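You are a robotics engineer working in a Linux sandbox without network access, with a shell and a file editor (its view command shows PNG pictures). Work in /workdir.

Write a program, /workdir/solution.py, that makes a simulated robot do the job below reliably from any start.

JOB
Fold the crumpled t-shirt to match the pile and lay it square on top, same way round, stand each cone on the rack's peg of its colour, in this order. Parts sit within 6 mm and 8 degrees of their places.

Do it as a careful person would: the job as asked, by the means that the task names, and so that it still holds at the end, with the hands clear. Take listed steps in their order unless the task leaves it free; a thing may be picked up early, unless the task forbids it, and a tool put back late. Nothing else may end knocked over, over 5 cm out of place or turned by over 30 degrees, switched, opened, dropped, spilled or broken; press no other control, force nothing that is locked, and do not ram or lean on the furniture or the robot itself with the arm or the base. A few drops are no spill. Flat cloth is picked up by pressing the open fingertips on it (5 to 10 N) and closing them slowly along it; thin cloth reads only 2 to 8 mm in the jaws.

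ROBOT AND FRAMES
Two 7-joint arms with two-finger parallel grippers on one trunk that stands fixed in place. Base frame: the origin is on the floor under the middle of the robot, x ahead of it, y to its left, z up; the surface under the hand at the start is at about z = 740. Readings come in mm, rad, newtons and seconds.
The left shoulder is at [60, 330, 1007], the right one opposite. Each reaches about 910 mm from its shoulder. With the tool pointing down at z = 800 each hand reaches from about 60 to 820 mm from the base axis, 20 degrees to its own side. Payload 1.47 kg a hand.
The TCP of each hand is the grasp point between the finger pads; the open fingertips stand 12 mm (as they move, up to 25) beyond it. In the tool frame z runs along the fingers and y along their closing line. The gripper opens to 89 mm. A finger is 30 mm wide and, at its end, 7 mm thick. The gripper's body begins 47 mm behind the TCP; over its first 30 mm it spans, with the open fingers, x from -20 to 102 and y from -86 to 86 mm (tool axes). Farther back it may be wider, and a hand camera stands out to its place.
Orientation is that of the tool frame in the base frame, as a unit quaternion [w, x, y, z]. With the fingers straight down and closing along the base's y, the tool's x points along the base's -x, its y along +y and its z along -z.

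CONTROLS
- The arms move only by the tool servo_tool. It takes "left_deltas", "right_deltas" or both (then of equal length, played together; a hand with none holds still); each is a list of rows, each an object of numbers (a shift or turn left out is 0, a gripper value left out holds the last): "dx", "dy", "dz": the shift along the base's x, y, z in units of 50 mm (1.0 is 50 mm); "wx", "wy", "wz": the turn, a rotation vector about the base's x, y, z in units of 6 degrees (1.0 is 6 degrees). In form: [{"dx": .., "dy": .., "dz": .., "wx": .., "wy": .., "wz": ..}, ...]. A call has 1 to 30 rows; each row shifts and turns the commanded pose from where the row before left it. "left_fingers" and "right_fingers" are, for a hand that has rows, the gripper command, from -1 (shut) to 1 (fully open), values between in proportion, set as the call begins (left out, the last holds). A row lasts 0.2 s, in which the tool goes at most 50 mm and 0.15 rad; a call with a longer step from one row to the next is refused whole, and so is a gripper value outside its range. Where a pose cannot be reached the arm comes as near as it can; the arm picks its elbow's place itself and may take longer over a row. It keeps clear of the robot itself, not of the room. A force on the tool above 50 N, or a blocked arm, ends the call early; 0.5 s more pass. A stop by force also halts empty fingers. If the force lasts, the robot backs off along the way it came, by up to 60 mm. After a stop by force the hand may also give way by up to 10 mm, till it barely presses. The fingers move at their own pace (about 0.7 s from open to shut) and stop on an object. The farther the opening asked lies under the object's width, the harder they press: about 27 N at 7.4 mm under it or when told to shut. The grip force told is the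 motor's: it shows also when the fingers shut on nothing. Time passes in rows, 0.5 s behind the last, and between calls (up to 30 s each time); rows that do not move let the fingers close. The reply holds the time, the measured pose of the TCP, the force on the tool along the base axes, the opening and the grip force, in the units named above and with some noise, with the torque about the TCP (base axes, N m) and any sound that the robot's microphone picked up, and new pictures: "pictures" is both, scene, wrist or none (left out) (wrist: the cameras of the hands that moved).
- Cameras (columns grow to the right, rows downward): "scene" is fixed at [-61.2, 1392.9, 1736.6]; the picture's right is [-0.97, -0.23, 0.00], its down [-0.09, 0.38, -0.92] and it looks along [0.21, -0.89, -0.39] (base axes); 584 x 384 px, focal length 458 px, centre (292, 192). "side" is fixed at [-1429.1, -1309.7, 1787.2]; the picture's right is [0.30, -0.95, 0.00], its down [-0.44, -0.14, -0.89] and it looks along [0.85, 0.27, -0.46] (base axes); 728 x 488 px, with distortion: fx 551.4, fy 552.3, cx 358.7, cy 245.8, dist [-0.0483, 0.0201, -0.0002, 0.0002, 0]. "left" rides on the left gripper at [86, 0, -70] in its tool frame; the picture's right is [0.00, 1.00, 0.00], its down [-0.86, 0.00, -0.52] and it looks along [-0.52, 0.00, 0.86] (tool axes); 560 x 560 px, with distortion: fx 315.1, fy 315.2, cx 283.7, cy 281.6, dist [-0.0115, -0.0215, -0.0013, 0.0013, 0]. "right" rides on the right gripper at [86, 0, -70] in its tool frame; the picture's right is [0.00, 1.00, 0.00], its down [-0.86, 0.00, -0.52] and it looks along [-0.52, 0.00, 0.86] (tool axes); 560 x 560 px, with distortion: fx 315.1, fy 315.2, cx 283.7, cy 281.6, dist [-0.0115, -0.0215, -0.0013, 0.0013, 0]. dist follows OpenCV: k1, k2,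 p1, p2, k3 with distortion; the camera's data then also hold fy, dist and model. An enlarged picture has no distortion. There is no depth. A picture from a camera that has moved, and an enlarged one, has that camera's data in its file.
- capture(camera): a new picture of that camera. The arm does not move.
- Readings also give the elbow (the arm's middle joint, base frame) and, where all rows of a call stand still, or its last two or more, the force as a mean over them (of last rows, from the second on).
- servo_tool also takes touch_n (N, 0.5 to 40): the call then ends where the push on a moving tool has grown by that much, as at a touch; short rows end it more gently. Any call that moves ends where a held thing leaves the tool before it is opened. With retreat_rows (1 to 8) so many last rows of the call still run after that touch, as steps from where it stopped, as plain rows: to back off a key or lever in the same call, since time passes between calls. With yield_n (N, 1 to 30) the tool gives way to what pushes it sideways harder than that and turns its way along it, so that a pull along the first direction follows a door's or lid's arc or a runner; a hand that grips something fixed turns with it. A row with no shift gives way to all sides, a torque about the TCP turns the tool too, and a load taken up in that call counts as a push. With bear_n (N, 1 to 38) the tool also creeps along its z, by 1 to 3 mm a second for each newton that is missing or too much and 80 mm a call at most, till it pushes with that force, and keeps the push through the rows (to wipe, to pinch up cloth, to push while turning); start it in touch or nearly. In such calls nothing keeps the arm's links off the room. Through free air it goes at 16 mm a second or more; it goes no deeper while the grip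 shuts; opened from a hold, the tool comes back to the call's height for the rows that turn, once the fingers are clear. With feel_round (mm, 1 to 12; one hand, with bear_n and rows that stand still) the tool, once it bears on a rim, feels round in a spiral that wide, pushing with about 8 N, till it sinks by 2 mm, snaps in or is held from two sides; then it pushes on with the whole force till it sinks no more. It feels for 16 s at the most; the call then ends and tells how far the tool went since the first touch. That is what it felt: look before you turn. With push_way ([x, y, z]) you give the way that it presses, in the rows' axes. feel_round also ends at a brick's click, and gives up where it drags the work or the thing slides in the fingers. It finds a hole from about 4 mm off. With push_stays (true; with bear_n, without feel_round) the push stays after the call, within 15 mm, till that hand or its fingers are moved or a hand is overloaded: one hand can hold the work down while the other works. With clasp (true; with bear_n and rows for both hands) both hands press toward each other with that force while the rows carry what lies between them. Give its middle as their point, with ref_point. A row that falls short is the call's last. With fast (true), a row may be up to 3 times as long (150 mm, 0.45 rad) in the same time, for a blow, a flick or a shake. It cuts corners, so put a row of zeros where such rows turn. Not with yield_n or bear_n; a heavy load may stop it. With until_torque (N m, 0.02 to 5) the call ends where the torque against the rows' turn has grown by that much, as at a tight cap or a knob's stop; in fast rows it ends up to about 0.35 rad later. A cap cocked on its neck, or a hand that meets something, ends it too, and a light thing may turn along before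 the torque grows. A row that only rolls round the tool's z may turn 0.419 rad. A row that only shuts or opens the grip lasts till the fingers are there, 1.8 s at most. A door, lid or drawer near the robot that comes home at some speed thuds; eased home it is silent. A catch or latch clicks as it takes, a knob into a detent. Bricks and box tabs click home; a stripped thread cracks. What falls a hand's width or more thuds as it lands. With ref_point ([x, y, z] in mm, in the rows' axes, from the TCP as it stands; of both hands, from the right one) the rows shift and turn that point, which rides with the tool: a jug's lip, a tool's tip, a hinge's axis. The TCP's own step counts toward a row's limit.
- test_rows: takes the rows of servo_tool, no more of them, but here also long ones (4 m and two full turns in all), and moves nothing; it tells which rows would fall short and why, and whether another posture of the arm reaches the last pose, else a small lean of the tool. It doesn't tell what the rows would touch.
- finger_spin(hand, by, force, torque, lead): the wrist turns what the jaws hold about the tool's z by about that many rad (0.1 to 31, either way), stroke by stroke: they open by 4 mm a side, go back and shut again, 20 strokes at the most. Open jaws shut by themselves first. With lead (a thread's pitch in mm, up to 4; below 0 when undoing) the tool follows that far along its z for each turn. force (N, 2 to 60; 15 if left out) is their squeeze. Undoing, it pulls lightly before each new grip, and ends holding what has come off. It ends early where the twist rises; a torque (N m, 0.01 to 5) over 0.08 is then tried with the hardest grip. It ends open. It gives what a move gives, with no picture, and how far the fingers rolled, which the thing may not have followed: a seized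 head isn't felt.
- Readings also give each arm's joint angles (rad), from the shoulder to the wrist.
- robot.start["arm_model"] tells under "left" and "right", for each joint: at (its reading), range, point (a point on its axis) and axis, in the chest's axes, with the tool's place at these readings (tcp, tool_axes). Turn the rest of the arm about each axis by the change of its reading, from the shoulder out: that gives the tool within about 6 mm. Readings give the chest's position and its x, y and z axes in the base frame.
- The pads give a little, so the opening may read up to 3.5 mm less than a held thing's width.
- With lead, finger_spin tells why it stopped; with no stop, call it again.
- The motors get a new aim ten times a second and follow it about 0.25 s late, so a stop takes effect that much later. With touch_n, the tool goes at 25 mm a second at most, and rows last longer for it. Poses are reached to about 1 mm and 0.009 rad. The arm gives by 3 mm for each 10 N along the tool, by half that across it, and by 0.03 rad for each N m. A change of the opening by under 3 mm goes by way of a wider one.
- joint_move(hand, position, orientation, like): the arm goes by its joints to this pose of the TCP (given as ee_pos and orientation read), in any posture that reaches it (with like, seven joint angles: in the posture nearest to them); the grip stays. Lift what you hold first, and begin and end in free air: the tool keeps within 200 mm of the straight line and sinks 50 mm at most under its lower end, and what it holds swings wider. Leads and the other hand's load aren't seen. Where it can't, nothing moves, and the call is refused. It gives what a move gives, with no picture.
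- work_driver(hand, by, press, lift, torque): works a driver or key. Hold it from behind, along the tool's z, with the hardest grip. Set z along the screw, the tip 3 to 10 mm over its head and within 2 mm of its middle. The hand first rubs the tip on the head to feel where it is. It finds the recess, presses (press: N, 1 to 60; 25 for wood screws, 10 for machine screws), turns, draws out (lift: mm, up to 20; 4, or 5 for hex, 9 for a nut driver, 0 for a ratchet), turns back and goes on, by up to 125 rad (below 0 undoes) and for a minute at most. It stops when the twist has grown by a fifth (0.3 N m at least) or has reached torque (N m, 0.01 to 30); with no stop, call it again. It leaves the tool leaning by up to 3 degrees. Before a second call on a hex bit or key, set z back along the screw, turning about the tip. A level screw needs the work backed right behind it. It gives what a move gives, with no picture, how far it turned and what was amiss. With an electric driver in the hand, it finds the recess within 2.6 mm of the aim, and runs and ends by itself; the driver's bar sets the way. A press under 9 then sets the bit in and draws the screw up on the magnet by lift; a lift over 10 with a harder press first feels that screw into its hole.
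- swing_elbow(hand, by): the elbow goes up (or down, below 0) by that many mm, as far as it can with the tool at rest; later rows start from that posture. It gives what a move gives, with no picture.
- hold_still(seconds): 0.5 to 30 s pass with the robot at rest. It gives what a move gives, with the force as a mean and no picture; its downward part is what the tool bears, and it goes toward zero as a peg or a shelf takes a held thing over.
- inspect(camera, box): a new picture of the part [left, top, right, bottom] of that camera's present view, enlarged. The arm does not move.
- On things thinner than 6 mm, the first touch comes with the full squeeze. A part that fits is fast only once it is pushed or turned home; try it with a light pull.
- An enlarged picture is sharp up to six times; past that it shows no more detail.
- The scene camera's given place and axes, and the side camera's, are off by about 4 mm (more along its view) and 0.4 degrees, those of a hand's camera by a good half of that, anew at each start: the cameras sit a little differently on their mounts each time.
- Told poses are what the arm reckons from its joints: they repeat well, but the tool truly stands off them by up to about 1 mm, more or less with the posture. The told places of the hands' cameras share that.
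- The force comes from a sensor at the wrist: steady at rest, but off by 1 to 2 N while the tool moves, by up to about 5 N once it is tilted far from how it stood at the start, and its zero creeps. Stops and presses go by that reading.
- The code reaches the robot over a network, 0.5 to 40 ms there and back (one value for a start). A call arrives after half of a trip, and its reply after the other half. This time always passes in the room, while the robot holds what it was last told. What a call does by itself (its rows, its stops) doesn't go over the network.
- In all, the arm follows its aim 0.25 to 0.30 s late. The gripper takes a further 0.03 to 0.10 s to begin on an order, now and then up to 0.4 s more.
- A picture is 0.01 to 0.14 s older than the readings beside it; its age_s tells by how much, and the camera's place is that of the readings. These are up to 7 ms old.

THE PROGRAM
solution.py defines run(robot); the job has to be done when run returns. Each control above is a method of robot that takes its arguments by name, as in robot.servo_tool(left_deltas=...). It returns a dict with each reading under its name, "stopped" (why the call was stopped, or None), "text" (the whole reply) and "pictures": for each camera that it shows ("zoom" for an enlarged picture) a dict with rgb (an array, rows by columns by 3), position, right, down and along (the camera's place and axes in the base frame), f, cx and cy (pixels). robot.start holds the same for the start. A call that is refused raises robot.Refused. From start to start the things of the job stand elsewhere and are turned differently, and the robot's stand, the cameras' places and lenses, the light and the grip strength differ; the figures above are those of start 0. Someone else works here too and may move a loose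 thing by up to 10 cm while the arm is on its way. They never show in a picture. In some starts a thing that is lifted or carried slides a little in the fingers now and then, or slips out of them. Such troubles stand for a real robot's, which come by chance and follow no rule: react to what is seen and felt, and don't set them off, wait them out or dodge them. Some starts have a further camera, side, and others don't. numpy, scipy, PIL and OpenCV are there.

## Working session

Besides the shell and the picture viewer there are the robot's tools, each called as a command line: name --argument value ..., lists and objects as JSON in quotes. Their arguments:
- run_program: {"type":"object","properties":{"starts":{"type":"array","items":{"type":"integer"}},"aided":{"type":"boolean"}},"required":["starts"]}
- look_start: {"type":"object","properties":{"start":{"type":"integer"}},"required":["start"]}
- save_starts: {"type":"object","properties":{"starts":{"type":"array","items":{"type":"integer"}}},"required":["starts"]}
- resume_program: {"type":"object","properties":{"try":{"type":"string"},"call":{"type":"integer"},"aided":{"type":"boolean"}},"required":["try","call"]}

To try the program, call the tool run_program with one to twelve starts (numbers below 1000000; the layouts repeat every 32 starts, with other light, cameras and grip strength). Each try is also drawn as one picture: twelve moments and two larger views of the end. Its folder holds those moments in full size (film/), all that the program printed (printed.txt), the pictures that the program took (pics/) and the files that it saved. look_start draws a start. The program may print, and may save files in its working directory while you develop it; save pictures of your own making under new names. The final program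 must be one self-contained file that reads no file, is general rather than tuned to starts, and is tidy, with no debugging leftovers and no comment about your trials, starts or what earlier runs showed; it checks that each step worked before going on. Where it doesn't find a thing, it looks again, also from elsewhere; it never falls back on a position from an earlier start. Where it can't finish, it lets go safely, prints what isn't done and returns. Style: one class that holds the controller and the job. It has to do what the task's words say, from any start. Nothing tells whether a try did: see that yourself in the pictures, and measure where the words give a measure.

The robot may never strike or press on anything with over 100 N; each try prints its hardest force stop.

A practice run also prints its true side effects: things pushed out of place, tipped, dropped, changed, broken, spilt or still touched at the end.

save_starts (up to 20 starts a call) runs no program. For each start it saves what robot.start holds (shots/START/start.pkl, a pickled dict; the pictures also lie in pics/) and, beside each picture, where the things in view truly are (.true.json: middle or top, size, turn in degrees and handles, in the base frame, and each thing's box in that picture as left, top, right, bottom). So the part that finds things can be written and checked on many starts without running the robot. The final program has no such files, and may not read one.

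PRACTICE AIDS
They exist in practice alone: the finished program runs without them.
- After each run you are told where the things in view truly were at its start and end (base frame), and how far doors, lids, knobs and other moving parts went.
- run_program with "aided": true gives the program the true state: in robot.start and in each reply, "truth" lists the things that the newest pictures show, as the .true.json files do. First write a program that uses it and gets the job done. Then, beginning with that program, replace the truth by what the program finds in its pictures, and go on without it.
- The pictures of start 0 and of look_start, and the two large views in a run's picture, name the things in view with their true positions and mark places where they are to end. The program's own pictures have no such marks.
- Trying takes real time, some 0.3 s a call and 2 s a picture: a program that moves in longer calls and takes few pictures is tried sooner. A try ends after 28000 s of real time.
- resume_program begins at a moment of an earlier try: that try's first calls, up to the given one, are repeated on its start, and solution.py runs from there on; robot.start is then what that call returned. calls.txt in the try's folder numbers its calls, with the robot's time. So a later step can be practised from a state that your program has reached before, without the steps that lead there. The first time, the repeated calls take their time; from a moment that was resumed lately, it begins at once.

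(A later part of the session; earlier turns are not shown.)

```bash
cd /workdir; cat src/10_base.py src/70_job.py
```

```text
import collections
import contextlib
import itertools
import math
import operator

import cv2
import numpy as np
from scipy import ndimage, optimize, spatial
from scipy.spatial.transform import Rotation

HANDS = ("left", "right")
SIDE = {"left": 1.0, "right": -1.0}
SHOULDER = {"left": np.array([60.0, 330.0, 1007.0]), "right": np.array([60.0, -330.0, 1007.0])}
TOOL_DOWN = np.diag([-1.0, 1.0, -1.0])
FULL_OPEN = 89.0
TABLE = 740.0
OTHER = {"left": "right", "right": "left"}
PARKED = {hand: np.array([300.0, side * 620.0, 1100.0, side * (math.pi + 0.6), 0.0, 0.0]) for hand, side in SIDE.items()}

PILE_TOP = TABLE + 68.0
PILE_SIZE = np.array([229.0, 189.0])
HALF_SHIRT = np.array([[6, 0], [0, 54], [9.5, 62], [44, 143], [125, 245], [200, 188], [180, 154], [429, 153]])
SHIRT = np.vstack([HALF_SHIRT, HALF_SHIRT[::-1] * [1, -1]])
SHIRT_LENGTH, SHIRT_WIDTH = 429.0, 306.0
PINCH = 24.0
PEEL = ((10, 60), (130, 210), (400, 290), (420, 455))
CHEST_FOLD, HEM_FOLD, CROSS_FOLD, SKEW = 87.0, 98.0, 217.0, 0.05
SIDE_STROKE, SIDE_RELEASE = 9.0, 32.0
SHOULDER_HOLD, SHOULDER_DEPTH, SHOULDER_PINCH = 66.0, 19.0, 30.0
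PACK_SIZE, PACK_INSET = np.array([220.0, 180.0]), 22.0
PATIENCE = 900.0

RACK_TOP = TABLE + 15.5
RACK_SIZE = np.array([205.0, 125.0])
PEGS = {"red": (-72.0, 32.0), "yellow": (0.0, 32.0), "green": (72.0, 32.0), "blue": (-36.0, -32.0), "white": (36.0, -32.0)}
CONE_RADIUS = {"red": 21.0, "yellow": 20.5, "green": 19.5, "blue": 19.0, "white": 18.0}
THREAD_HUE = {"red": (0.8, -0.12), "yellow": (0.26, -1.1), "green": (-0.33, -0.48), "blue": (-0.16, 0.3), "white": (0.07, -0.14)}
CONE_HEIGHT, CONE_HOLD, PEG_HEIGHT = 85.0, 40.0, 40.0
CONE_OPEN, LYING_TILT = 58.0, 1.19
CAMERA_MOUNT = np.array([86.0, 0.0, -70.0])
CIRCLE = np.array([[math.cos(k * math.pi / 16), math.sin(k * math.pi / 16)] for k in range(32)])
UP = np.array([0.0, 0.0, 1.0])
POSE_SCALE = np.array([1.0, 1.0, 1.0, 60.0, 150.0, 150.0])
FIRST = operator.itemgetter(0)

Cone = collections.namedtuple("Cone", "colour base axis score")


def unit(v):
    v = np.asarray(v, float)
    return v / max(np.linalg.norm(v), 1e-9)


def heading(angle):
    return np.array([math.cos(angle), math.sin(angle)])


def bearing(v):
    return math.atan2(v[1], v[0])


def wrap(angle):
    return (angle + math.pi) % (2 * math.pi) - math.pi


def tip_length(opening):
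    """How far the fingertips stand beyond the TCP at this opening."""
    return math.sqrt(55.0 ** 2 - (opening / 2 - 9.0) ** 2) - 30.0


def tool_axes(pose):
    """A pose is x, y, z, the yaw of the tool and the lean of its fingers toward x and y."""
    lean = Rotation.from_rotvec([pose[5], -pose[4], 0.0])
    return (lean * Rotation.from_rotvec([0.0, 0.0, pose[3]])).as_matrix() @ TOOL_DOWN


def attitude(axes, near):
    """The yaw, taken next to a given one, and the lean of a tool with these axes."""
    along = axes[:, 2]
    lean = unit(along[:2]) * math.atan2(np.linalg.norm(along[:2]), -along[2])
    upright = Rotation.from_rotvec([lean[1], -lean[0], 0.0]).as_matrix().T @ axes
    return near + wrap(bearing(-upright[:, 0]) - near), lean


def tip_pose(point, yaw, lean=(0.0, 0.0), opening=0.0):
    """The pose that puts the middle between the fingertips at a point."""
    pose = np.array([*point, yaw, *lean], float)
    pose[:3] -= tool_axes(pose)[:, 2] * tip_length(opening)
    return pose


def stretch_of(hand, pose):
    """How far from the shoulder the arm's wrist joint stands at this pose."""
    along = tool_axes(pose)[:, 2]
    wrist = pose[:3] - along * 247.0 - SHOULDER[hand]
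    ahead = wrist @ along
    return math.hypot(ahead, np.linalg.norm(wrist - ahead * along) - 76.0)


def reaches(hand, pose):
    return 160.0 < stretch_of(hand, pose) < 634.0


def free_yaw(hand, point):
    """The yaw from which the wrist can turn equally far either way."""
    return bearing(np.subtract(point[:2], SHOULDER[hand][:2])) + SIDE[hand] * math.pi


def reach_pose(hand, point, yaw, lean=(0.0, 0.0), opening=0.0):
    """The pose with the fingertips at a point, leaning outward or inward as far as the reach asks."""
    outward = unit(np.subtract(point[:2], SHOULDER[hand][:2]))
    if stretch_of(hand, tip_pose(point, yaw, lean, opening)) < 400.0:
        outward = -outward
    poses = []
    for extra in np.arange(0.0, 1.3, 0.03):
        poses.append(tip_pose(point, yaw, lean + outward * extra, opening))
        if reaches(hand, poses[-1]):
            return poses[-1]
    return min(poses, key=lambda pose: abs(stretch_of(hand, pose) - 400.0))


def resting(pose, opening):
    """The pose raised so that the lowest corner of the fingertips takes the place of their middle."""
    axes = tool_axes(pose)
    return shifted(pose, dz=abs(axes[2, 0]) * 12.0 + abs(axes[2, 1]) * (opening / 2 + 5.0))


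def across(v):
    return np.array([-v[1], v[0]])


def resampled(points, step):
    """Points at even steps along a closed polygon."""
    points = np.vstack([points, points[:1]])
    run = np.r_[0, np.cumsum(np.linalg.norm(np.diff(points, axis=0), axis=1))]
    marks = np.arange(0, run[-1], step)
    return np.stack([np.interp(marks, run, points[:, k]) for k in (0, 1)], 1)


def centre_of(points):
    return (points.min(0) + points.max(0)) / 2


def shifted(pose, dx=0.0, dy=0.0, dz=0.0):
    return pose + np.array([dx, dy, dz, 0.0, 0.0, 0.0])


def middle_of(cone):
    return cone.base + cone.axis * CONE_HEIGHT / 2


def lying_cone(colour, middle, angle, score=1.0):
    axis = unit([*heading(angle), -0.08])
    return Cone(colour, np.array([*middle, TABLE + CONE_RADIUS[colour] - 2.5]) - axis * 41, axis, score)


def holding(base, axis, side, tilt):
    """The right hand's pose on a cone: tilted about its closing line toward a side, on which its camera is."""
    side = unit(side - axis * (side @ axis))
    x, z = axis * math.sin(tilt) + side * math.cos(tilt), side * math.sin(tilt) - axis * math.cos(tilt)
    point = base + axis * CONE_HOLD - z * (12.0 + 10.0 * math.cos(tilt))
    free = free_yaw("right", point)
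    yaw, lean = attitude(np.array([x, np.cross(z, x), z]).T, free)
    return np.array([*point, np.clip(yaw, free - 2.95, free + 2.95), *lean])


def backed(pose, distance):
    """The pose drawn back along the fingers."""
    return shifted(pose, *(-distance * tool_axes(pose)[:, 2]))


class Trouble(Exception):
    """A step did not work."""


class Job:
    def __init__(self, robot):
        self.robot = robot
        self.state = dict(robot.start)
        self.edge = 200.0
        self.camera_error = np.zeros(3)
        self.cones = {}
        self.blocked = []
        self.tries = collections.Counter()

    # ---- motion ----

    def call(self, control, **arguments):
        reply = getattr(self.robot, control)(**arguments)
        self.state.update(reply)
        return reply

    def axes(self, hand):
        w, x, y, z = self.state[hand + "_orientation"]
        return Rotation.from_quat([x, y, z, w]).as_matrix()

    def opening(self, hand):
        return float(self.state[hand + "_gripper_width"])

    def pose(self, hand):
        position = np.array(self.state[hand + "_ee_pos"], float)
        expected = bearing(position - SHOULDER[hand]) + SIDE[hand] * (self.state[hand + "_joint angles"][6] + math.pi)
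        yaw, lean = attitude(self.axes(hand), expected)
        return np.array([*position, yaw, *lean])

    def tip(self, hand):
        return self.pose(hand)[:3] + self.axes(hand)[:, 2] * tip_length(self.opening(hand))

    def rows(self, paths, speed, turn=0.13):
        """Rows that take each hand through its poses, all hands passing their n-th poses together."""
        last = {hand: self.pose(hand) for hand in paths}
        rows = {hand: [] for hand in paths}
        for leg in zip(*paths.values()):
            count = 1
            for hand, goal in zip(paths, leg):
                change = goal - last[hand]
                angle = abs(change[3]) + np.linalg.norm(change[4:])
                count = max(count, math.ceil(np.linalg.norm(change[:3]) / (0.2 * speed)), math.ceil(angle / turn))
            for hand, goal in zip(paths, leg):
                poses = np.linspace(last[hand], goal, count + 1)
                for a, b in zip(poses, poses[1:]):
                    spin = Rotation.from_matrix(tool_axes(b) @ tool_axes(a).T).as_rotvec(degrees=True) / 6.0
                    values = [*(b[:3] - a[:3]) / 50.0, *spin]
                    rows[hand].append(dict(zip(("dx", "dy", "dz", "wx", "wy", "wz"), map(float, values))))
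                last[hand] = np.array(goal, float)
        return rows

    def move(self, paths, speed=240.0, fingers=None, rest=0, pictures="none", **options):
        paths = {hand: np.atleast_2d(path) for hand, path in paths.items()}
        rows = self.rows(paths, speed, 0.4 if options.get("fast") else 0.14)
        rows = {hand: own + [{"dx": 0.0}] * rest for hand, own in rows.items()}
        count = len(next(iter(rows.values())))
        for first in range(0, count, 30):
            arguments = {hand + "_deltas": own[first:first + 30] for hand, own in rows.items()}
            for hand, opening in (fingers or {}).items():
                arguments[hand + "_fingers"] = float(np.clip(2 * opening / FULL_OPEN - 1, -1, 1))
            reply = self.call("servo_tool", pictures=pictures if first + 30 >= count else "none", **arguments, **options)
            if reply["stopped"]:
                break
        return reply

    def grip(self, fingers, rows=1, **options):
        arguments = {hand + "_deltas": [{"dx": 0.0}] * rows for hand in fingers}
        for hand, opening in fingers.items():
            arguments[hand + "_fingers"] = float(np.clip(2 * opening / FULL_OPEN - 1, -1, 1))
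        return self.call("servo_tool", **arguments, **options)

    def lift_clear(self, *hands, height=TABLE + 170.0):
        """Raises low hands straight up, above everything that stands on the table."""
        low = {hand: self.pose(hand) for hand in hands if self.pose(hand)[2] < height - 15}
        if low:
            self.move({hand: reach_pose(hand, [*self.tip(hand)[:2], height - 20], pose[3], pose[4:], self.opening(hand))
                       for hand, pose in low.items()})

    def travel(self, poses, **options):
        """Takes hands through the air to these poses; a hand that has none gets out of the way."""
        self.lift_clear(*HANDS)
        idle = {hand: PARKED[hand] for hand in HANDS
                if hand not in poses and np.linalg.norm(self.pose(hand)[:3] - PARKED[hand][:3]) > 30}
        for hand in idle:
            if SIDE[hand] * (self.pose(hand)[1] - poses[OTHER[hand]][1]) < 150:
                self.move({hand: idle[hand]}, 450.0, fast=True)
        poses = {**idle, **poses}
        reply = self.move(poses, 450.0, fast=True, **options)
        for hand, pose in poses.items():
            angles = self.state[hand + "_joint angles"]
            if abs(angles[2]) > 1.1 or np.linalg.norm(self.pose(hand)[:3] - pose[:3]) > 15:
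                self.unwind(hand, pose)
        return reply

    def unwind(self, hand, pose):
        """Brings an arm to a pose in free air with its elbow up."""
        azimuth = bearing(pose[:2] - SHOULDER[hand][:2])
        like = [-SIDE[hand] * azimuth, 0.0, 0.0, 1.6, 0.0, 1.4, SIDE[hand] * (pose[3] - azimuth) - math.pi]
        x, y, z, w = Rotation.from_matrix(tool_axes(pose)).as_quat()
        try:
            self.call("joint_move", hand=hand, position=pose[:3].tolist(), orientation=[w, x, y, z], like=like)
        except self.robot.Refused:
            self.call("swing_elbow", hand=hand, by=150.0)
            self.move({hand: pose})

    # ---- the job ----

    def find_pile(self):
        """Finds the pile, and from it the table's edge and the lane beside the pile in which the shirt is folded."""
        for spot in ([584.0, 350.0], [584.0, 120.0], [584.0, 580.0]):
            picture = self.look_at(np.array(spot), "left")
            near = self.aim_of(picture)
            blobs = self.blobs(self.teal(self.top_view(picture, near, 420, PILE_TOP)), 8000)
            for middle in sorted((np.argwhere(blob).mean(0) + near - 420 for blob in blobs), key=FIRST):
                closer = self.look_at(middle, "left")
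                self.pile = self.pile_in(closer, middle.round())
                if self.pile is not None:
                    self.edge = self.front_edge(closer, self.pile[0][1] - 200)
                    self.lane = self.pile_box(0)[:, 1].min() - 250
                    return picture
        raise Trouble("the pile is nowhere to be seen")

    def survey(self):
        picture = self.find_pile()
        heap = self.shirt_in(picture)
        self.shirt = self.pile[0] + [300.0, 0.0] if heap is None else heap.mean(0)
        self.find_rack()
        for _ in range(2):
            if self.calibrate():
                break
            self.find_rack()
        ys = np.arange(self.rack[1], self.rack[1] + 130)
        rack_end = max(y for y in ys if self.rack_gap(np.c_[self.rack[0] + np.arange(-120, 120), np.full(240, y)]).min() == 0)
        self.wide_lane = float(np.clip(rack_end + 270, self.lane + 30, self.lane + 85))
        self.far_lane = max(self.lane, rack_end + 200)
        self.find_cones(PEGS)

    # Each of the shirt's steps looks at what the step before it has left, acts and names the step to follow.

    def unravel(self):
        outline = self.find_shirt(self.shirt)
        self.tries.clear()
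        if self.shirt[1] > self.lane + 150:
            self.drag_out(outline, -0.7, 200.0)
        else:
            self.drag_out(outline, 1.3, 380.0)
        return self.spread

    def spread(self):
        outline = self.find_shirt()
        hem, ends = self.hem_in(outline), self.ends_of(outline)
        if hem:
            self.lay_by_hem(outline, *hem)
            return self.fold_sleeves
        if not ends:
            return self.unravel
        self.lay_by_ends(outline, *ends)
        return self.spread

    def fold_sleeves(self):
        outline = self.find_shirt()
        frame, misfit = self.fit_shirt(outline, (np.array([outline[:, 0].max() - SHIRT_LENGTH, self.shirt[1]]), heading(0.0)), SHIRT_LENGTH)
        if misfit < 40 and self.print_on(outline, TABLE + 3) is not None:
            return self.unravel
        sleeves = min(self.sleeve_end(outline, frame, side)[1] for side in SIDE.values()) if misfit < 40 else 0.0
        if misfit > 40 or self.tries["fold_sleeves"] < 3 and (misfit > 20 or sleeves < 158):
            return self.spread
        with contextlib.suppress(Trouble):
            for hand in HANDS:
                self.fold_sleeve(hand, outline, frame)
        return self.fold_up

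    def fold_up(self):
        outline = self.find_shirt()
        frame = self.strip_frame(outline)
        collar, misfit = self.fit_shirt(outline, frame, 15.0)
        chest = self.edges_at(outline, frame, [50.0, 100.0, 150.0, 200.0]) * [-1, 1]
        corners = {hand: self.hem_corner(outline, frame, SIDE[hand]) for hand in HANDS}
        leeway = 0.0 if self.tries["fold_sleeves"] < 3 else 8.0
        if misfit > 10 or abs(self.in_frame(frame, collar[0])[1]) > 17 or abs(chest - 84).max() > 16 + leeway:
            left, right = (self.from_frame(frame, corners[hand], SIDE[hand]) for hand in HANDS)
            if left[1] - right[1] < 200:
                return self.unravel
            self.tries["fold_up"] = 0
            self.lay_by_hem(outline, left, right)
            return self.fold_sleeves
        wide = [hand for hand in HANDS if corners[hand][1] > max(chest.mean() + 8, 90.0)]
        if wide and self.tries["fold_up"] < 4:
            for hand in wide:
                self.fold_hem_corner(hand, frame, corners[hand])
            return self.fold_up
        self.pat_sleeves(frame)
        self.fold_across(outline, frame)
        return self.stack

    def stack(self):
        self.pile = self.pile_in(self.look_at(self.pile[0], "left"), self.pile[0].round()) or self.pile
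        outline = self.find_shirt(self.shirt, TABLE + 14)
        frame, floor = self.pack_frame(outline), TABLE
        shape, motif = self.in_frame(frame, outline), self.print_on(outline, TABLE + 34)
        if motif is None or (abs(np.ptp(shape, axis=0) - PACK_SIZE) > 30).any():
            return self.unravel
        motif = self.in_frame(frame, motif)
        for _ in range(3):
            self.lay_on_pile(shape, frame, floor)
            outline = self.stack_in(self.look_at(self.pile[0], "left"))
            seen = self.print_on(outline, PILE_TOP + 34)
            if seen is None or self.shirt_in(self.picture) is not None:
                return self.unravel
            offset = self.in_frame(self.pile, seen) - motif + [4.0, 0.0]
            if abs(offset).max() < 16:
                break
            frame, floor = (self.from_frame(self.pile, offset), self.pile[1]), PILE_TOP
        self.shirt_done = abs(offset).max() < 22 and (abs(self.in_frame(self.pile, outline)) < PILE_SIZE / 2 + 15).all()
        return None

    def fold_shirt(self):
        step = self.unravel
        while step and self.state["time"] < PATIENCE:
            self.tries[step.__name__] += 1
            if self.tries[step.__name__] > 7:
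                step = self.unravel
            with contextlib.suppress(Trouble):
                step = step()

    def finish(self):
        """Lets go of whatever is still held and takes the hands clear."""
        for hand in HANDS:
            if self.state[hand + "_gripper_force"] > 5 and self.holds_cloth(hand):
                self.move({hand: shifted(self.pose(hand), dz=TABLE + 15 - self.tip(hand)[2])}, touch_n=4)
                self.grip({hand: self.opening(hand) + 16}, rows=3)
        self.travel(PARKED)

    def do(self):
        self.shirt_done, cones_left = False, set(PEGS)
        try:
            self.survey()
            self.clear_lane()
            self.fold_shirt()
            cones_left = self.rack_cones()
        except (Trouble, self.robot.Refused) as trouble:
            print("Stopped:", trouble)
        self.finish()
        if not self.shirt_done:
            print("Not done: the t-shirt does not lie neatly folded on the pile.")
        if cones_left:
            print("Not done: these cones are not on their pegs:", ", ".join(sorted(cones_left)))
```

```bash
cd /workdir; cat src/20_cam.py src/30_cloth_vision.py src/40_cloth.py
```

```text
    # ---- cameras ----

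    @staticmethod
    def project(picture, points):
        """The pixels at which a picture shows points of the base frame."""
        ray = np.asarray(points, float) - picture["position"]
        depth = np.maximum(ray @ picture["along"], 1e-3)
        x, y = ray @ picture["right"] / depth, ray @ picture["down"] / depth
        if "dist" in picture:
            k1, k2, p1, p2, k3 = picture["dist"]
            r2 = np.minimum(x * x + y * y, 2.2)
            gain = 1 + r2 * (k1 + r2 * (k2 + r2 * k3))
            x, y = (x * gain + 2 * p1 * x * y + p2 * (r2 + 2 * x * x),
                    y * gain + 2 * p2 * x * y + p1 * (r2 + 2 * y * y))
        return np.stack([picture["cx"] + picture["f"] * x - 0.5,
                         picture["cy"] + picture.get("fy", picture["f"]) * y - 0.5], -1)

    @staticmethod
    def rays(picture, pixels):
        """The directions in the base frame in which pixels look."""
        pixels = np.asarray(pixels, float)
        flat = pixels.reshape(-1, 1, 2) + 0.5
        lens = np.array([[picture["f"], 0, picture["cx"]], [0, picture.get("fy", picture["f"]), picture["cy"]], [0, 0, 1]])
        xy = cv2.undistortPoints(flat, lens, np.asarray(picture.get("dist", np.zeros(5)), float)).reshape(pixels.shape)
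        rays = xy[..., :1] * picture["right"] + xy[..., 1:] * picture["down"] + picture["along"]
        return rays / np.linalg.norm(rays, axis=-1, keepdims=True)

    def on_plane(self, picture, pixels, z):
        rays = self.rays(picture, pixels)
        return picture["position"] + rays * ((z - picture["position"][2]) / rays[..., 2:])

    def top_view(self, picture, centre, half, z, step=1.0):
        """The picture laid on a level plane, rows running along x and columns along y."""
        offsets = np.arange(-half, half, step)
        x, y = np.meshgrid(centre[0] + offsets, centre[1] + offsets, indexing="ij")
        pixels = self.project(picture, np.dstack([x, y, np.full_like(x, z)])).astype(np.float32)
        return cv2.remap(picture["rgb"], pixels[..., 0], pixels[..., 1], cv2.INTER_LINEAR)

    def look_at(self, spot, hand=None, lean=0.27):
        """A picture from above a spot, by the hand that gets there best."""
        hand = hand or ("left" if spot[1] > 0 else "right")
        yaw = SIDE[hand] * math.pi
        pose = np.array([min(spot[0] - 90.0 + 96.0 * lean, self.edge + 420.0), spot[1], 1190.0, yaw, lean, 0.0])
        while stretch_of(hand, pose) > 630.0:
            pose[:2] += unit(SHOULDER[hand][:2] - pose[:2]) * 10
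        self.travel({hand: pose}, fingers={hand: FULL_OPEN})
        self.picture = self.call("capture", camera=hand)["pictures"][hand]
        return self.picture

    # ---- seeing cloth ----

    @staticmethod
    def teal(rgb):
        red, green, blue = cv2.split(cv2.GaussianBlur(rgb.astype(np.float32), (0, 0), 0.9))
        cool = (green + blue) / 2
        return ((cool - red) / (cool + red + 10) > 0.17) & (abs(green - blue) < 0.3 * cool + 3) & (cool > 22)

    @staticmethod
    def yellow(rgb):
        red, green, blue = cv2.split(cv2.GaussianBlur(rgb.astype(np.float32), (0, 0), 0.9))
        return (blue < 0.45 * green) & (green > 0.6 * red) & (green < 1.05 * red) & (red > 60)

    @staticmethod
    def blobs(mask, least):
        """The connected parts of a mask with their holes filled, the largest first."""
        count, labels, stats, _ = cv2.connectedComponentsWithStats(mask.astype(np.uint8), connectivity=4)
        order = 1 + np.argsort(-stats[1:, cv2.CC_STAT_AREA])
        return [ndimage.binary_fill_holes(labels == k) for k in order if stats[k, cv2.CC_STAT_AREA] >= least]

    @staticmethod
    def corners(outline, reach=11, least=0.6):
        """The indices at which an outline, one point a millimetre and anticlockwise, turns sharply outward."""
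        before = outline - np.roll(outline, reach, 0)
        after = np.roll(outline, -reach, 0) - outline
        turn = np.arctan2(before[:, 0] * after[:, 1] - before[:, 1] * after[:, 0], (before * after).sum(1))
        turn = ndimage.gaussian_filter1d(turn, 1.0, mode="wrap")
        return np.flatnonzero((turn > least) & (turn == ndimage.maximum_filter1d(turn, 2 * reach + 1, mode="wrap")))

    @staticmethod
    def outline(mask, origin):
        """The outline of a top view's mask in the base frame, one point a millimetre and anticlockwise."""
        contours = cv2.findContours(mask.astype(np.uint8), cv2.RETR_EXTERNAL, cv2.CHAIN_APPROX_NONE)[0]
        points = max(contours, key=cv2.contourArea)[:, 0, ::-1].astype(np.float32)
        if cv2.contourArea(points, True) < 0:
            points = points[::-1]
        points = ndimage.gaussian_filter1d(points.astype(float), 1.0, axis=0, mode="wrap")
        return resampled(points, 1.0) + origin

    def straight_sides(self, outline, shortest, longest, bow=0.07):
        """The pairs of corners, in anticlockwise order, that a straight stretch of such a length joins."""
        found = []
        for a, b in itertools.permutations(self.corners(outline), 2):
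            length = np.linalg.norm(outline[b] - outline[a])
            stretch = np.roll(outline, -a, 0)[:(b - a) % len(outline)] - outline[a]
            if shortest < length < longest and len(stretch) < 1.15 * length:
                if abs(stretch @ across(unit(outline[b] - outline[a]))).max() < bow * length:
                    found.append((outline[a], outline[b]))
        return found

    def pile_in(self, picture, near):
        """The middle of the pile's top shirt and the way its collar points, or None."""
        top = self.top_view(picture, near, 420, PILE_TOP)
        printed = self.yellow(top)
        for blob in self.blobs(self.teal(top) | printed, 20000):
            if (blob & printed).sum() > 900:
                points = self.outline(blob, near - 420)
                centre, size, angle = cv2.minAreaRect(points.astype(np.float32))
                way = heading(math.radians(angle + (90 if size[0] < size[1] else 0)))
                motif = np.argwhere(blob & printed).mean(0) + near - 420
                if abs(sorted(size) - PILE_SIZE[::-1]).max() < 60:
                    return np.array(centre), way * np.sign((centre - motif) @ way)
        return None

    def front_edge(self, picture, y):
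        """The x of the table's front edge beside the line through this y."""
        middle = np.array([picture["position"][0] - 150.0, y])
        grey = self.top_view(picture, middle, 250, TABLE).astype(float).sum(2)
        rows = np.median(grey[:, 210:290], axis=1)
        rise = np.log(rows[6:330] + 30) - np.log(rows[:324] + 30)
        return middle[0] - 249 + np.flatnonzero(rise >= min(0.22, rise.max())).max()

    def pile_box(self, margin):
        centre, way = self.pile
        half = PILE_SIZE / 2 + margin
        return np.array([[*(centre + a * half[0] * way + b * half[1] * across(way)), z]
                         for a in (-1, 1) for b in (-1, 1) for z in (TABLE + 8, PILE_TOP)])

    def shirt_in(self, picture, z=TABLE + 3):
        """The outline of the loose shirt on the table, or None."""
        rgb = picture["rgb"].copy()
        hull = cv2.convexHull(self.project(picture, self.pile_box(10.0)).clip(-3000, 3000).astype(np.int32))
        cv2.fillConvexPoly(rgb, hull, (0, 0, 0))
        middle = np.array([self.edge + 380.0, picture["position"][1]])
        top = self.top_view({**picture, "rgb": rgb}, middle, 480, z)
        found = self.blobs(self.teal(top), 9000)
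        return self.outline(found[0], middle - 480) if found else None

    def stack_in(self, picture):
        """The outline of the pile with the folded shirt on it."""
        top = self.top_view(picture, self.pile[0].round(), 260, PILE_TOP + 14)
        found = self.blobs(self.teal(top) | self.yellow(top), 20000)
        if not found:
            raise Trouble("the pile is nowhere to be seen")
        return self.outline(found[0], self.pile[0].round() - 260)

    def find_shirt(self, near=None, z=TABLE + 3):
        """The outline of the loose shirt, seen from about above it; it is looked for elsewhere if need be."""
        spots = [[self.edge + 280.0, self.lane] if near is None else near]
        spots += [[self.edge + 380.0, self.pile[0][1] - aside] for aside in (300, 0, 600)]
        for spot in np.array(spots):
            outline = self.shirt_in(self.look_at(spot), z)
            if outline is not None and np.linalg.norm(centre_of(outline) - spot) > 130:
                outline = self.shirt_in(self.look_at(centre_of(outline)), z)
            if outline is not None:
                self.shirt = centre_of(outline)
                return outline
        raise Trouble("the shirt is nowhere to be seen")

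    def print_on(self, outline, z):
        """The middle of the shirt's print, if the last picture shows most of it inside an outline."""
        origin = centre_of(outline).round() - 280
        inside = cv2.fillPoly(np.zeros((560, 560), np.uint8), [(outline - origin)[:, ::-1].astype(np.int32)], 1) > 0
        spots = np.argwhere(inside & self.yellow(self.top_view(self.picture, origin + 280, 280, z)))
        return spots.mean(0) + origin if len(spots) > 900 else None

    @staticmethod
    def fit_shirt(outline, frame, reach):
        """Lays the flat body's pattern, down to a reach from the collar, on an outline: its frame and its misfit."""
        pattern = resampled(SHIRT, 4.0)
        pattern = pattern[(pattern[:, 0] <= reach) & (abs(pattern[:, 1]) < 158) & (abs(pattern[:, 0] - 190) > 25)]
        tree = spatial.cKDTree(outline)

        def gaps(guess):
            way = heading(guess[2] / 200)
            return tree.query(guess[:2] + pattern @ np.array([way, across(way)]))[0]

        guess = np.array([*frame[0], bearing(frame[1]) * 200])
        for scale in (20.0, 4.0):
            guess = optimize.minimize(lambda g: np.log1p((gaps(g) / scale) ** 2).sum(), guess, method="Nelder-Mead",
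                                      options={"initial_simplex": guess + np.vstack([np.zeros(3), np.eye(3) * scale]),
                                               "xatol": 0.3, "fatol": 0.3}).x
        return (guess[:2], heading(guess[2] / 200)), gaps(guess).max()

    def hem_in(self, outline):
        """The left and the right corner of the hem, if it lies open, else None."""
        for a, b in sorted(self.straight_sides(outline, 275, 325), key=lambda side: side[0][0] + side[1][0]):
            frame = (a + b) / 2, across(unit(b - a))
            square = abs(abs(self.edges_at(outline, frame, [50.0, 100.0])) - SHIRT_WIDTH / 2).max() < 25
            if abs(a[1] - b[1]) > 120 and self.in_frame(frame, outline)[:, 0].max() > 200 and (a[1] > b[1] or square):
                return (a, b) if a[1] > b[1] else (b, a)
        return None

    def ends_of(self, outline):
        """The left and the right one of two corners that lie far apart, or None."""
        corners = outline[self.corners(outline)]
        pairs = [(a, b) for a, b in itertools.permutations(corners, 2) if a[1] > b[1] and np.linalg.norm(a - b) > 280]
        if not pairs:
            return None
        left, right = max(pairs, key=lambda pair: np.linalg.norm(pair[0] - pair[1]) + 0.15 * (pair[0][0] + pair[1][0] + pair[0][1] - pair[1][1]))
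        return left, min(corners[np.linalg.norm(corners - right, axis=1) < 85], key=lambda corner: corner[0] + 0.3 * corner[1])

    @staticmethod
    def in_frame(frame, points, side=1.0):
        """Points measured from a frame's origin: along its way, and across it toward a side."""
        return (points - frame[0]) @ np.array([frame[1], across(frame[1]) * side]).T

    @staticmethod
    def from_frame(frame, point, side=1.0):
        return frame[0] + frame[1] * point[0] + across(frame[1]) * side * point[1]

    def edges_at(self, outline, frame, places):
        """Where an outline's right and left edges are at these places along a frame."""
        flat = self.in_frame(frame, outline)
        cuts = [flat[abs(flat[:, 0] - place) < 4][:, 1] for place in places]
        return np.array([(cut.min(), cut.max()) if len(cut) else (0.0, 0.0) for cut in cuts])

    def strip_frame(self, outline):
        """The frame of the shirt with its sides folded in, from the collar down its middle."""
        frame, places = (centre_of(outline), heading(0.0)), np.arange(60.0, 361.0, 30.0)
        for _ in range(2):
            frame = self.from_frame(frame, (np.percentile(self.in_frame(frame, outline)[:, 0], 1), 0.0)), frame[1]
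            slope, offset = np.polyfit(places, self.edges_at(outline, frame, places).mean(1), 1)
            frame = self.from_frame(frame, (0.0, offset)), heading(bearing(frame[1]) + slope)
        return frame

    def pack_frame(self, outline):
        """The middle of the folded shirt, taken between its sides and between its collar and its fold, and its way."""
        frame = centre_of(outline), heading(0.0)
        for _ in range(3):
            ends = np.percentile(self.in_frame(frame, outline)[:, 0], [2, 93])
            places = np.linspace(ends[0] + 25, ends[1] - 45, 8)
            middles = self.edges_at(outline, frame, places).mean(1)
            frame = self.from_frame(frame, (ends.mean(), middles.mean())), heading(bearing(frame[1]) + np.polyfit(places, middles, 1)[0])
        return frame

    # ---- handling cloth ----

    def pinch_pose(self, hand, point, closing, opening, camera=None, lean=0.0):
        """A pose that sets both fingertips down at a point: the tool leans only about its closing line."""
        camera = free_yaw(hand, point) if camera is None else camera
        choices = []
        for turn in np.arange(-1.5, 1.51, 0.1):
            yaw = camera + wrap(2 * (closing + turn + math.pi / 2 - camera)) / 2
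            if abs(yaw - free_yaw(hand, point)) > 2.8:
                continue
            for tilt in np.arange(-0.9, 0.55, 0.05):
                toward = heading(yaw) * tilt
                contact = point[:2] + unit(toward) * 10 * min(1.0, abs(tilt) / 0.2)
                pose = resting(tip_pose([*contact, point[2]], yaw, toward, opening), opening)
                if reaches(hand, shifted(pose, dz=20)):
                    choices.append((abs(turn) + 1.3 * abs(tilt - lean), pose))
        if not choices:
            raise Trouble("the cloth is out of reach")
        return min(choices, key=lambda choice: choice[0])[1]

    def pinch(self, poses, opening, least):
        """Presses open fingertips on cloth and shuts them; tells which hands hold some."""
        fingers = dict.fromkeys(poses, opening)
        paths = {}
        for hand, pose in poses.items():
            above = reach_pose(hand, [*backed(pose, -24)[:2], TABLE + 150], pose[3], pose[4:], opening)
            paths[hand] = [pose] if self.pose(hand)[2] < pose[2] + 55 else [above, shifted(pose, dz=30), pose]
        self.move(paths, fingers=fingers)
        self.grip(fingers, rows=2, bear_n=7)
        self.grip(dict.fromkeys(poses, 0.0))
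        self.move({hand: shifted(self.pose(hand), dz=14) for hand in poses}, rest=2)
        return [hand for hand in poses if self.opening(hand) > least]

    def holds_cloth(self, hand):
        return self.opening(hand) > 0.7

    def take(self, poses, opening=PINCH, least=1.3):
        """Pinches cloth with each of these hands, trying again with wider fingers where one missed."""
        self.travel({hand: reach_pose(hand, [*pose[:2], TABLE + 230], pose[3], pose[4:]) for hand, pose in poses.items()})
        missed = dict(poses)
        for wider in (0.0, 6.0, 12.0):
            held = self.pinch(missed, opening + wider, least if wider < 12 else 1.3)
            missed = {hand: pose for hand, pose in missed.items() if hand not in held}
            if not missed:
                return
            self.grip(dict.fromkeys(missed, opening + wider + 6))
        self.let_go(poses)
        raise Trouble("the cloth was not caught")

    def carry(self, paths, speed=240.0, **options):
        """Moves held cloth and checks that it is still held."""
        reply = self.move(paths, speed, **options)
        if reply["stopped"] or not all(self.holds_cloth(hand) for hand in paths):
            self.lay_anyhow(paths)
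            raise Trouble("the cloth got away")

    def lay_anyhow(self, hands):
        """Lets go with all hands but one that still holds the shirt, and draws it out in the lane with that one."""
        holding = [hand for hand in hands if self.holds_cloth(hand)][-1:]
        for hand in hands:
            if hand not in holding:
                self.grip({hand: 40.0}, rows=2)
                self.lift_clear(hand)
                self.move({hand: PARKED[hand]})
        for hand in holding:
            via, goal = np.array([[self.edge + 390, self.lane - SIDE[hand] * 40], [self.edge + 110, self.lane + SIDE[hand] * 110]])
            self.move({hand: self.drawing(hand, via, goal, 330.0, SIDE[hand] * math.pi)})
            self.let_go([hand], unit(goal - via) * 20)

    def let_go(self, hands, way=(0.0, 0.0), opening=16.0):
        """Opens the fingers a little, strokes the cloth's edge along a way and rises."""
        self.grip(dict.fromkeys(hands, opening))
        paths = {}
        for hand in hands:
            tip, pose = self.tip(hand), self.pose(hand)
            paths[hand] = [reach_pose(hand, tip + step, pose[3], pose[4:], opening)
                           for step in ([*way, 0.0], [*np.multiply(way, 1.3), 30.0], [*np.multiply(way, 1.3), 170.0])]
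        self.move(paths, 160.0)

    # ---- spreading the shirt ----

    def drawing(self, hand, via, goal, height, yaw):
        """The poses that draw held cloth by way of one point to a goal and set it down there."""
        return [reach_pose(hand, [*via, TABLE + height], (self.pose(hand)[3] + yaw) / 2),
                reach_pose(hand, [*(goal + unit(via - goal) * 140), TABLE + 200], yaw),
                resting(reach_pose(hand, [*goal, TABLE + 5], yaw), 0.0)]

    def drag_out(self, outline, angle, height):
        """Draws the shirt through the lane by a sleeve or a corner that points this way, which unravels it."""
        way = heading(angle)
        cuffs = [(a, b) for a, b in self.straight_sides(outline, 70, 112, 0.13) if across(unit(a - b)) @ way > 0.55]
        if cuffs:
            a, b = max(cuffs, key=lambda cuff: (cuff[0] + cuff[1]) @ way)
            inward = across(unit(b - a))
            point = a + unit(b - a) * 15 + inward * 11
        else:
            point = outline[np.argmax(outline @ heading(angle - 0.4))]
            inward = unit(outline.mean(0) - point)
            point = point + inward * 14
        pose = self.pinch_pose("left", np.r_[point, TABLE + 3], bearing(inward), PINCH)
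        self.take({"left": pose})
        via = np.array([max(self.pile[0][0] + 250, point[0] - 100), self.pile[0][1] - 270])
        goal = np.array([self.edge + 120, self.lane - 110])
        free = free_yaw("left", goal)
        yaw = np.clip(pose[3] + wrap(bearing(via - goal) - bearing(inward)) - 1.3, free - 2.8, free + 2.8)
        self.carry({"left": self.drawing("left", via, goal, height, yaw)})
        self.let_go(["left"], unit(goal - via) * 20)

    def both(self, x, y, z, span, yaw, inward):
        return {hand: resting(reach_pose(hand, [x, y + side * span / 2, z], side * yaw, (0.0, -side * inward)), 0.0)
                for hand, side in SIDE.items()}

    def carry_both(self, stations, speed=240.0, **options):
        self.carry({hand: [station[hand] for station in stations] for hand in HANDS}, speed, **options)

    def stretch(self, station, span, step, widest):
        """Draws the hands apart till the cloth between them is taut."""
        def pull():
            return self.state["right_ft_force"][1] - self.state["left_ft_force"][1]

        slack = pull()
        while span < widest and pull() < slack + 2.5:
            span += step
            self.carry_both([station(span)], rest=2)
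        return span

    def lay_by_ends(self, outline, left, right):
        """Lifts the shirt by two far corners, such as its sleeves, and lays it out away from the robot."""
        poses = {}
        for hand, corner in zip(HANDS, (left, right)):
            inward = unit(outline[np.linalg.norm(outline - corner, axis=1) < 35].mean(0) - corner)
            poses[hand] = self.pinch_pose(hand, np.r_[corner + inward * 17, TABLE + 3], bearing(inward), PINCH)
        self.take(poses)
        start, y = max(self.edge + 20, 235.0), self.wide_lane
        span = min(405.0, np.linalg.norm(left - right) - 25)

        def hanging(span):
            return self.both(start, y - 50, TABLE + 365, span, math.pi, 0.3)

        rise = {hand: reach_pose(hand, self.tip(hand) + [0, 0, 150], self.pose(hand)[3]) for hand in HANDS}
        self.carry_both([rise, self.both(start + 130, y, TABLE + 365, span - 15, math.pi, 0.3), hanging(span)], rest=2)
        span = self.stretch(hanging, span + 5, 15, 480)
        self.carry_both([self.both(start + 60, y - 50, TABLE + 290, span, math.pi, 0.3),
                         self.both(start + 370, y, TABLE + 45, span, math.pi, 0.3),
                         self.both(start + 400, y, TABLE + 8, span - 10, math.pi, 0.3)])
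        self.let_go(HANDS)

    def lay_by_hem(self, outline, left, right):
        """Lifts the shirt by its hem corners and lays it out flat with the collar next to the robot."""
        along = unit(left - right)
        inward = across(along) * np.sign((outline.mean(0) - left) @ across(along))
        self.take({hand: self.pinch_pose(hand, np.r_[corner - SIDE[hand] * along * 16 + inward * 9, TABLE + 3],
                                         bearing(inward), 27.0, SIDE[hand] * 1.3 * math.pi)
                   for hand, corner in zip(HANDS, (left, right))}, 27.0, 2.2)
        span = np.linalg.norm(left - right) - 32
        near, start, yaw = max(self.edge - 80, 200.0), max(self.edge - 50, 200.0), 1.5 * math.pi
        end = max(self.edge + 435, start + 470)

        def hanging(span):
            return self.both(start, self.lane, TABLE + 455, span, yaw, 0.1)

        rising = [self.both(near + x, self.lane, TABLE + z, span - 10, yaw, 0.1) for x, z in PEEL[0 if inward[0] > 0 else 2:]]
        self.carry_both(rising + [hanging(span - 12)], rest=2)
        span = self.stretch(hanging, span - 6, 8, 290)
        self.carry_both([self.both(start + 110, self.lane, TABLE + 385, span, yaw, 0.1),
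                         self.both(end - 45, self.far_lane, TABLE + 50, span, yaw, 0.1),
                         self.both(end - 15, self.far_lane, TABLE + 12, span, yaw, 0.1),
                         self.both(end, self.far_lane, TABLE + 5, span, yaw, 0.1)])
        self.let_go(HANDS, (22.0, 0.0))

    def edge_poses(self, points, inward, opening):
        """Poses for pinching an edge with both hands, each camera turned away from the other hand if the wrist allows."""
        poses = {}
        for hand, point in points.items():
            free = free_yaw(hand, point)
            turn = wrap(bearing(points[OTHER[hand]][:2] - point[:2]) - free)
            camera = free + turn - math.copysign(math.pi, turn) * (abs(turn) > 2.75)
            poses[hand] = self.pinch_pose(hand, point, bearing(inward), opening, camera, 0.25)
        return poses

    # ---- folding ----

    def turn_over(self, arcs, layers):
        """Turns held edges over: each hand follows an arc given by its end, its height and its last lean."""
        paths = {}
        for hand, (end, height, lean) in arcs.items():
            pose, start, paths[hand] = self.pose(hand), self.tip(hand)[:2], []
            for share in (0.2, 0.36, 0.5, 0.64, 0.78, 0.9, 1.0):
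                point = start + (end - start) * (1 - math.cos(share * math.pi)) / 2
                z = TABLE + 3 + 2.0 * layers * share + height * math.sin(share * math.pi)
                paths[hand].append(resting(reach_pose(hand, [*point, z], pose[3], pose[4:] + (lean - pose[4:]) * share), 0.0))
        self.carry(paths, 200.0)

    def fold_side(self, hand, frame, seen, goal, height, layers, lean):
        """Folds a side inward, taking one of its points from where it is seen to a goal."""
        outward = across(frame[1]) * SIDE[hand]
        point = np.r_[self.from_frame(frame, seen, SIDE[hand]), TABLE + 3]
        self.take({hand: self.pinch_pose(hand, point, bearing(outward), PINCH)})
        self.turn_over({hand: (self.from_frame(frame, goal, SIDE[hand]), height, outward * lean)}, layers)
        self.let_go([hand], -outward * SIDE_STROKE, SIDE_RELEASE)

    def sleeve_end(self, outline, frame, side):
        """The point, in the shirt's frame, by which to take a sleeve."""
        flat = self.in_frame(frame, outline, side)
        sleeve = flat[(flat[:, 0] > 60) & (flat[:, 0] < 215)]
        tip = sleeve[np.argmax(sleeve[:, 1] - 0.25 * abs(sleeve[:, 0] - 125))]
        inward = unit(unit(flat[np.linalg.norm(flat - tip, axis=1) < 35].mean(0) - tip) + [0.0, -1.0])
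        return tip + inward * 15

    def fold_sleeve(self, hand, outline, frame):
        seen = self.sleeve_end(outline, frame, SIDE[hand])
        radius = seen[1] - CHEST_FOLD
        self.fold_side(hand, frame, seen, (seen[0] - SKEW * radius, CHEST_FOLD - radius), 0.7 * radius, 4 if hand == "left" else 6, 0.4)

    def hem_corner(self, outline, frame, side):
        """The point, in the shirt's frame, that sticks out most on one side of the hem."""
        flat = self.in_frame(frame, outline, side)
        return flat[np.argmax(flat @ [0.55, 1.0])]

    def fold_hem_corner(self, hand, frame, corner):
        radius = SHIRT_WIDTH / 2 - 12 - HEM_FOLD
        goal = min(SHIRT_LENGTH - 24, corner[0] + 45), HEM_FOLD - radius
        self.fold_side(hand, frame, corner - [8 + 0.2 * max(0.0, corner[0] - 375), 13], goal, 0.8 * radius, 3, 0.7)

    def pat_sleeves(self, frame):
        """Presses the folded-in sleeves flat."""
        hand = "left" if frame[0][1] > 0 else "right"
        for opening, places in ((52.0, (72.0, 106.0, 140.0)), (16.0, (150.0, 118.0, 86.0))):
            poses = [self.pinch_pose(hand, np.r_[self.from_frame(frame, (place, 0.0)), TABLE + 14], bearing(across(frame[1])), opening)
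                     for place in places]
            if self.pose(hand)[2] > TABLE + 130:
                self.travel({hand: shifted(poses[0], dz=170)}, fingers={hand: opening})
            self.move({hand: [shifted(pose, dz=dz) for pose in poses for dz in (48, 48, 0, 0, 48)]}, fingers={hand: opening})

    def fold_across(self, outline, frame):
        """Folds the collar end of the strip over its hem end."""
        flat = self.in_frame(frame, outline)
        edges = abs(self.edges_at(outline, frame, [50.0])[0, ::-1])
        aside = {hand: side * min(SHOULDER_HOLD, edge - 15.0) for (hand, side), edge in zip(SIDE.items(), edges)}
        held = {hand: flat[abs(flat[:, 1] - aside[hand]) < 6][:, 0].min() + SHOULDER_DEPTH for hand in HANDS}
        points = {hand: np.r_[self.from_frame(frame, (held[hand], aside[hand])), TABLE + 6] for hand in HANDS}
        self.take(self.edge_poses(points, -frame[1], SHOULDER_PINCH), SHOULDER_PINCH)
        self.turn_over({hand: (self.from_frame(frame, (2 * CROSS_FOLD - held[hand], aside[hand])), 0.6 * (CROSS_FOLD - held[hand]),
                               -across(frame[1]) * side * 0.25) for hand, side in SIDE.items()}, 9)
        self.let_go(HANDS, frame[1] * 10, 30.0)
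        self.shirt = self.from_frame(frame, (1.5 * CROSS_FOLD, 0.0))

    def lay_on_pile(self, shape, frame, floor):
        """Lifts the folded shirt, of this shape in its frame, by the corners of its fold and lays it on the pile."""
        fold = np.percentile(shape[:, 0], 2)
        cut = shape[abs(shape[:, 0] - fold - 30) < 4][:, 1]
        aside = {"left": cut.max() - PACK_INSET, "right": cut.min() + PACK_INSET}
        held = {hand: np.array([shape[abs(shape[:, 1] - aside[hand]) < 6][:, 0].min() + 14.0, aside[hand]]) for hand in HANDS}
        poses = self.edge_poses({hand: np.r_[self.from_frame(frame, held[hand]), floor + 6] for hand in HANDS}, frame[1], 44.0)
        self.take(poses, 44.0, 2.2)
        drop = -fold - held["left"][0]

        def at(place, ahead, z, lean=0.0):
            turn = wrap(bearing(place[1]) - bearing(frame[1]))
            station = {hand: resting(reach_pose(hand, [*self.from_frame(place, held[hand] + [ahead, -side * 4.0]), z], poses[hand][3] + turn,
                                                place[1] * lean - side * across(place[1]) * 0.25), 0.0) for hand, side in SIDE.items()}
            back = unit(SHOULDER["right"][:2] - station["right"][:2]) * max(0.0, stretch_of("right", station["right"]) - 641.0)
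            return {hand: shifted(pose, *back) for hand, pose in station.items()}

        high = PILE_TOP + drop + 25
        self.carry_both([at(frame, drop * 0.2, floor + drop * 0.6), at(frame, drop * 0.5, high), at(self.pile, drop + 10, high)], 160.0, rest=2)
        self.carry_both([at(self.pile, drop * 0.8, PILE_TOP + drop * 0.85), at(self.pile, drop * 0.45, PILE_TOP + drop * 0.6),
                         at(self.pile, 15, PILE_TOP + 50, 0.4), at(self.pile, 4, PILE_TOP + 12, 0.4)], 110.0, rest=1)
        self.let_go(HANDS, -self.pile[1] * 14, 24.0)
```

```bash
cd /workdir; for s in 101 104 105 107 110 118 124 113 126 108 120 109; do echo "### $s"; grep -E "variant|-- step|size|onpile|shirt_done|TROUBLE|z_side" runs/023_start$s/log.txt | cut -c1-150 | awk '{ if ($1=="--") printf "%s(%s) ", $3, $4; else print }'; done
```

```text
### 101
variant 0 {'SKEW': 0.1, 'CHEST_FOLD': 85.0, 'PAT': 1, 'SHOULDER_HOLD': 66.0, 'SHOULDER_DEPTH': 19.0, 'SHOULDER_PINCH': 30.0}
unravel(t44) spread(t64) == TROUBLE the cloth got away
spread(t94) spread(t127) spread(t161) fold_sleeves(t195) fold_up(t236) == TROUBLE the cloth got away
fold_up(t257) fold_up(t292) stack(t331) size [199. 183.]
onpile [-104.  -99.] [112.  90.]
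shirt_done True
== z_side 845.0
### 104
variant 1 {'SKEW': 0.0, 'CHEST_FOLD': 85.0, 'PAT': 0, 'SHOULDER_HOLD': 66.0, 'SHOULDER_DEPTH': 19.0, 'SHOULDER_PINCH': 30.0}
unravel(t14) spread(t35) spread(t68) spread(t98) == TROUBLE the cloth got away
spread(t124) spread(t159) spread(t195) spread(t226) unravel(t260) spread(t278) spread(t305) spread(t339) spread(t375) spread(t407) fold_sleeves(t441) unravel(t445) spread(t462) spread(t493) shirt_done False
== z_side 771.0
### 105
variant 2 {'SKEW': -0.1, 'CHEST_FOLD': 85.0, 'PAT': 1, 'SHOULDER_HOLD': 80.0, 'SHOULDER_DEPTH': 22.0, 'SHOULDER_PINCH': 40.0}
unravel(t124) spread(t150) spread(t183) fold_sleeves(t217) fold_up(t256) fold_up(t290) stack(t324) size [221. 187.]
onpile [-115.  -88.] [121. 113.]
shirt_done False
== z_side 851.0
### 107
variant 3 {'SKEW': 0.1, 'CHEST_FOLD': 88.0, 'PAT': 0, 'SHOULDER_HOLD': 80.0, 'SHOULDER_DEPTH': 22.0, 'SHOULDER_PINCH': 40.0}
unravel(t41) spread(t65) spread(t96) spread(t126) spread(t152) spread(t177) fold_sleeves(t210) fold_up(t244) fold_up(t282) stack(t302) size [207. 190.]
onpile [-112.  -92.] [119. 105.]
shirt_done True
== z_side 851.0
### 110
variant 4 {'SKEW': 0.0, 'CHEST_FOLD': 88.0, 'PAT': 1, 'SHOULDER_HOLD': 66.0, 'SHOULDER_DEPTH': 19.0, 'SHOULDER_PINCH': 30.0}
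unravel(t72) spread(t89) spread(t118) spread(t152) fold_sleeves(t186) fold_up(t226) fold_up(t268) fold_up(t291) stack(t325) size [230. 184.]
onpile [-120. -108.] [104. 104.]
shirt_done True
== z_side 845.0
### 118
variant 5 {'SKEW': -0.1, 'CHEST_FOLD': 88.0, 'PAT': 0, 'SHOULDER_HOLD': 66.0, 'SHOULDER_DEPTH': 19.0, 'SHOULDER_PINCH': 30.0}
unravel(t42) spread(t67) spread(t102) fold_sleeves(t140) spread(t144) fold_sleeves(t174) fold_up(t215) fold_up(t252) fold_up(t272) stack(t296) size [202. 193.]
onpile [-102.  -95.] [112. 105.]
shirt_done True
== z_side 855.0
### 124
variant 6 {'SKEW': 0.1, 'CHEST_FOLD': 85.0, 'PAT': 1, 'SHOULDER_HOLD': 80.0, 'SHOULDER_DEPTH': 22.0, 'SHOULDER_PINCH': 40.0}
unravel(t40) spread(t60) spread(t88) spread(t114) spread(t144) fold_sleeves(t178) fold_up(t215) fold_up(t258) stack(t292) size [213. 191.]
onpile [-110. -102.] [106.  99.]
shirt_done True
== z_side 844.0
### 113
variant 7 {'SKEW': 0.0, 'CHEST_FOLD': 85.0, 'PAT': 0, 'SHOULDER_HOLD': 80.0, 'SHOULDER_DEPTH': 22.0, 'SHOULDER_PINCH': 40.0}
unravel(t77) spread(t97) spread(t129) spread(t160) fold_sleeves(t195) fold_sleeves(t271) spread(t276) == TROUBLE the cloth got away
spread(t302) spread(t330) spread(t361) unravel(t394) spread(t416) fold_sleeves(t449) spread(t453) spread(t482) spread(t512) shirt_done False
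== z_side 771.0
### 126
variant 8 {'SKEW': -0.1, 'CHEST_FOLD': 85.0, 'PAT': 1, 'SHOULDER_HOLD': 66.0, 'SHOULDER_DEPTH': 19.0, 'SHOULDER_PINCH': 30.0}
unravel(t22) spread(t50) spread(t78) spread(t109) spread(t141) fold_sleeves(t180) fold_up(t222) fold_up(t268) stack(t315) size [220. 177.]
onpile [-118. -103.] [101.  88.]
shirt_done True
== z_side 862.0
### 108
variant 9 {'SKEW': 0.1, 'CHEST_FOLD': 88.0, 'PAT': 0, 'SHOULDER_HOLD': 66.0, 'SHOULDER_DEPTH': 19.0, 'SHOULDER_PINCH': 30.0}
unravel(t41) spread(t64) spread(t94) fold_sleeves(t132) fold_up(t171) fold_up(t214) fold_up(t233) stack(t265) size [225. 190.]
onpile [-114.  -96.] [103.  97.]
shirt_done True
== z_side 849.0
### 120
variant 10 {'SKEW': 0.0, 'CHEST_FOLD': 88.0, 'PAT': 1, 'SHOULDER_HOLD': 80.0, 'SHOULDER_DEPTH': 22.0, 'SHOULDER_PINCH': 40.0}
unravel(t40) spread(t58) spread(t94) spread(t123) == TROUBLE the cloth got away
spread(t158) == TROUBLE the cloth got away
spread(t191) == TROUBLE the cloth got away
spread(t226) == TROUBLE the cloth got away
spread(t261) == TROUBLE the cloth got away
unravel(t301) spread(t326) unravel(t333) spread(t355) == TROUBLE the cloth got away
spread(t396) unravel(t398) spread(t420) unravel(t427) spread(t449) == TROUBLE the cloth got away
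spread(t496) == TROUBLE the cloth got away
shirt_done False
== z_side 795.0
### 109
variant 11 {'SKEW': -0.1, 'CHEST_FOLD': 88.0, 'PAT': 0, 'SHOULDER_HOLD': 80.0, 'SHOULDER_DEPTH': 22.0, 'SHOULDER_PINCH': 40.0}
unravel(t159) spread(t184) spread(t216) fold_sleeves(t247) fold_up(t284) fold_up(t322) stack(t344) size [222. 195.]
onpile [-117. -106.] [110.  98.]
shirt_done True
== z_side 845.0
```

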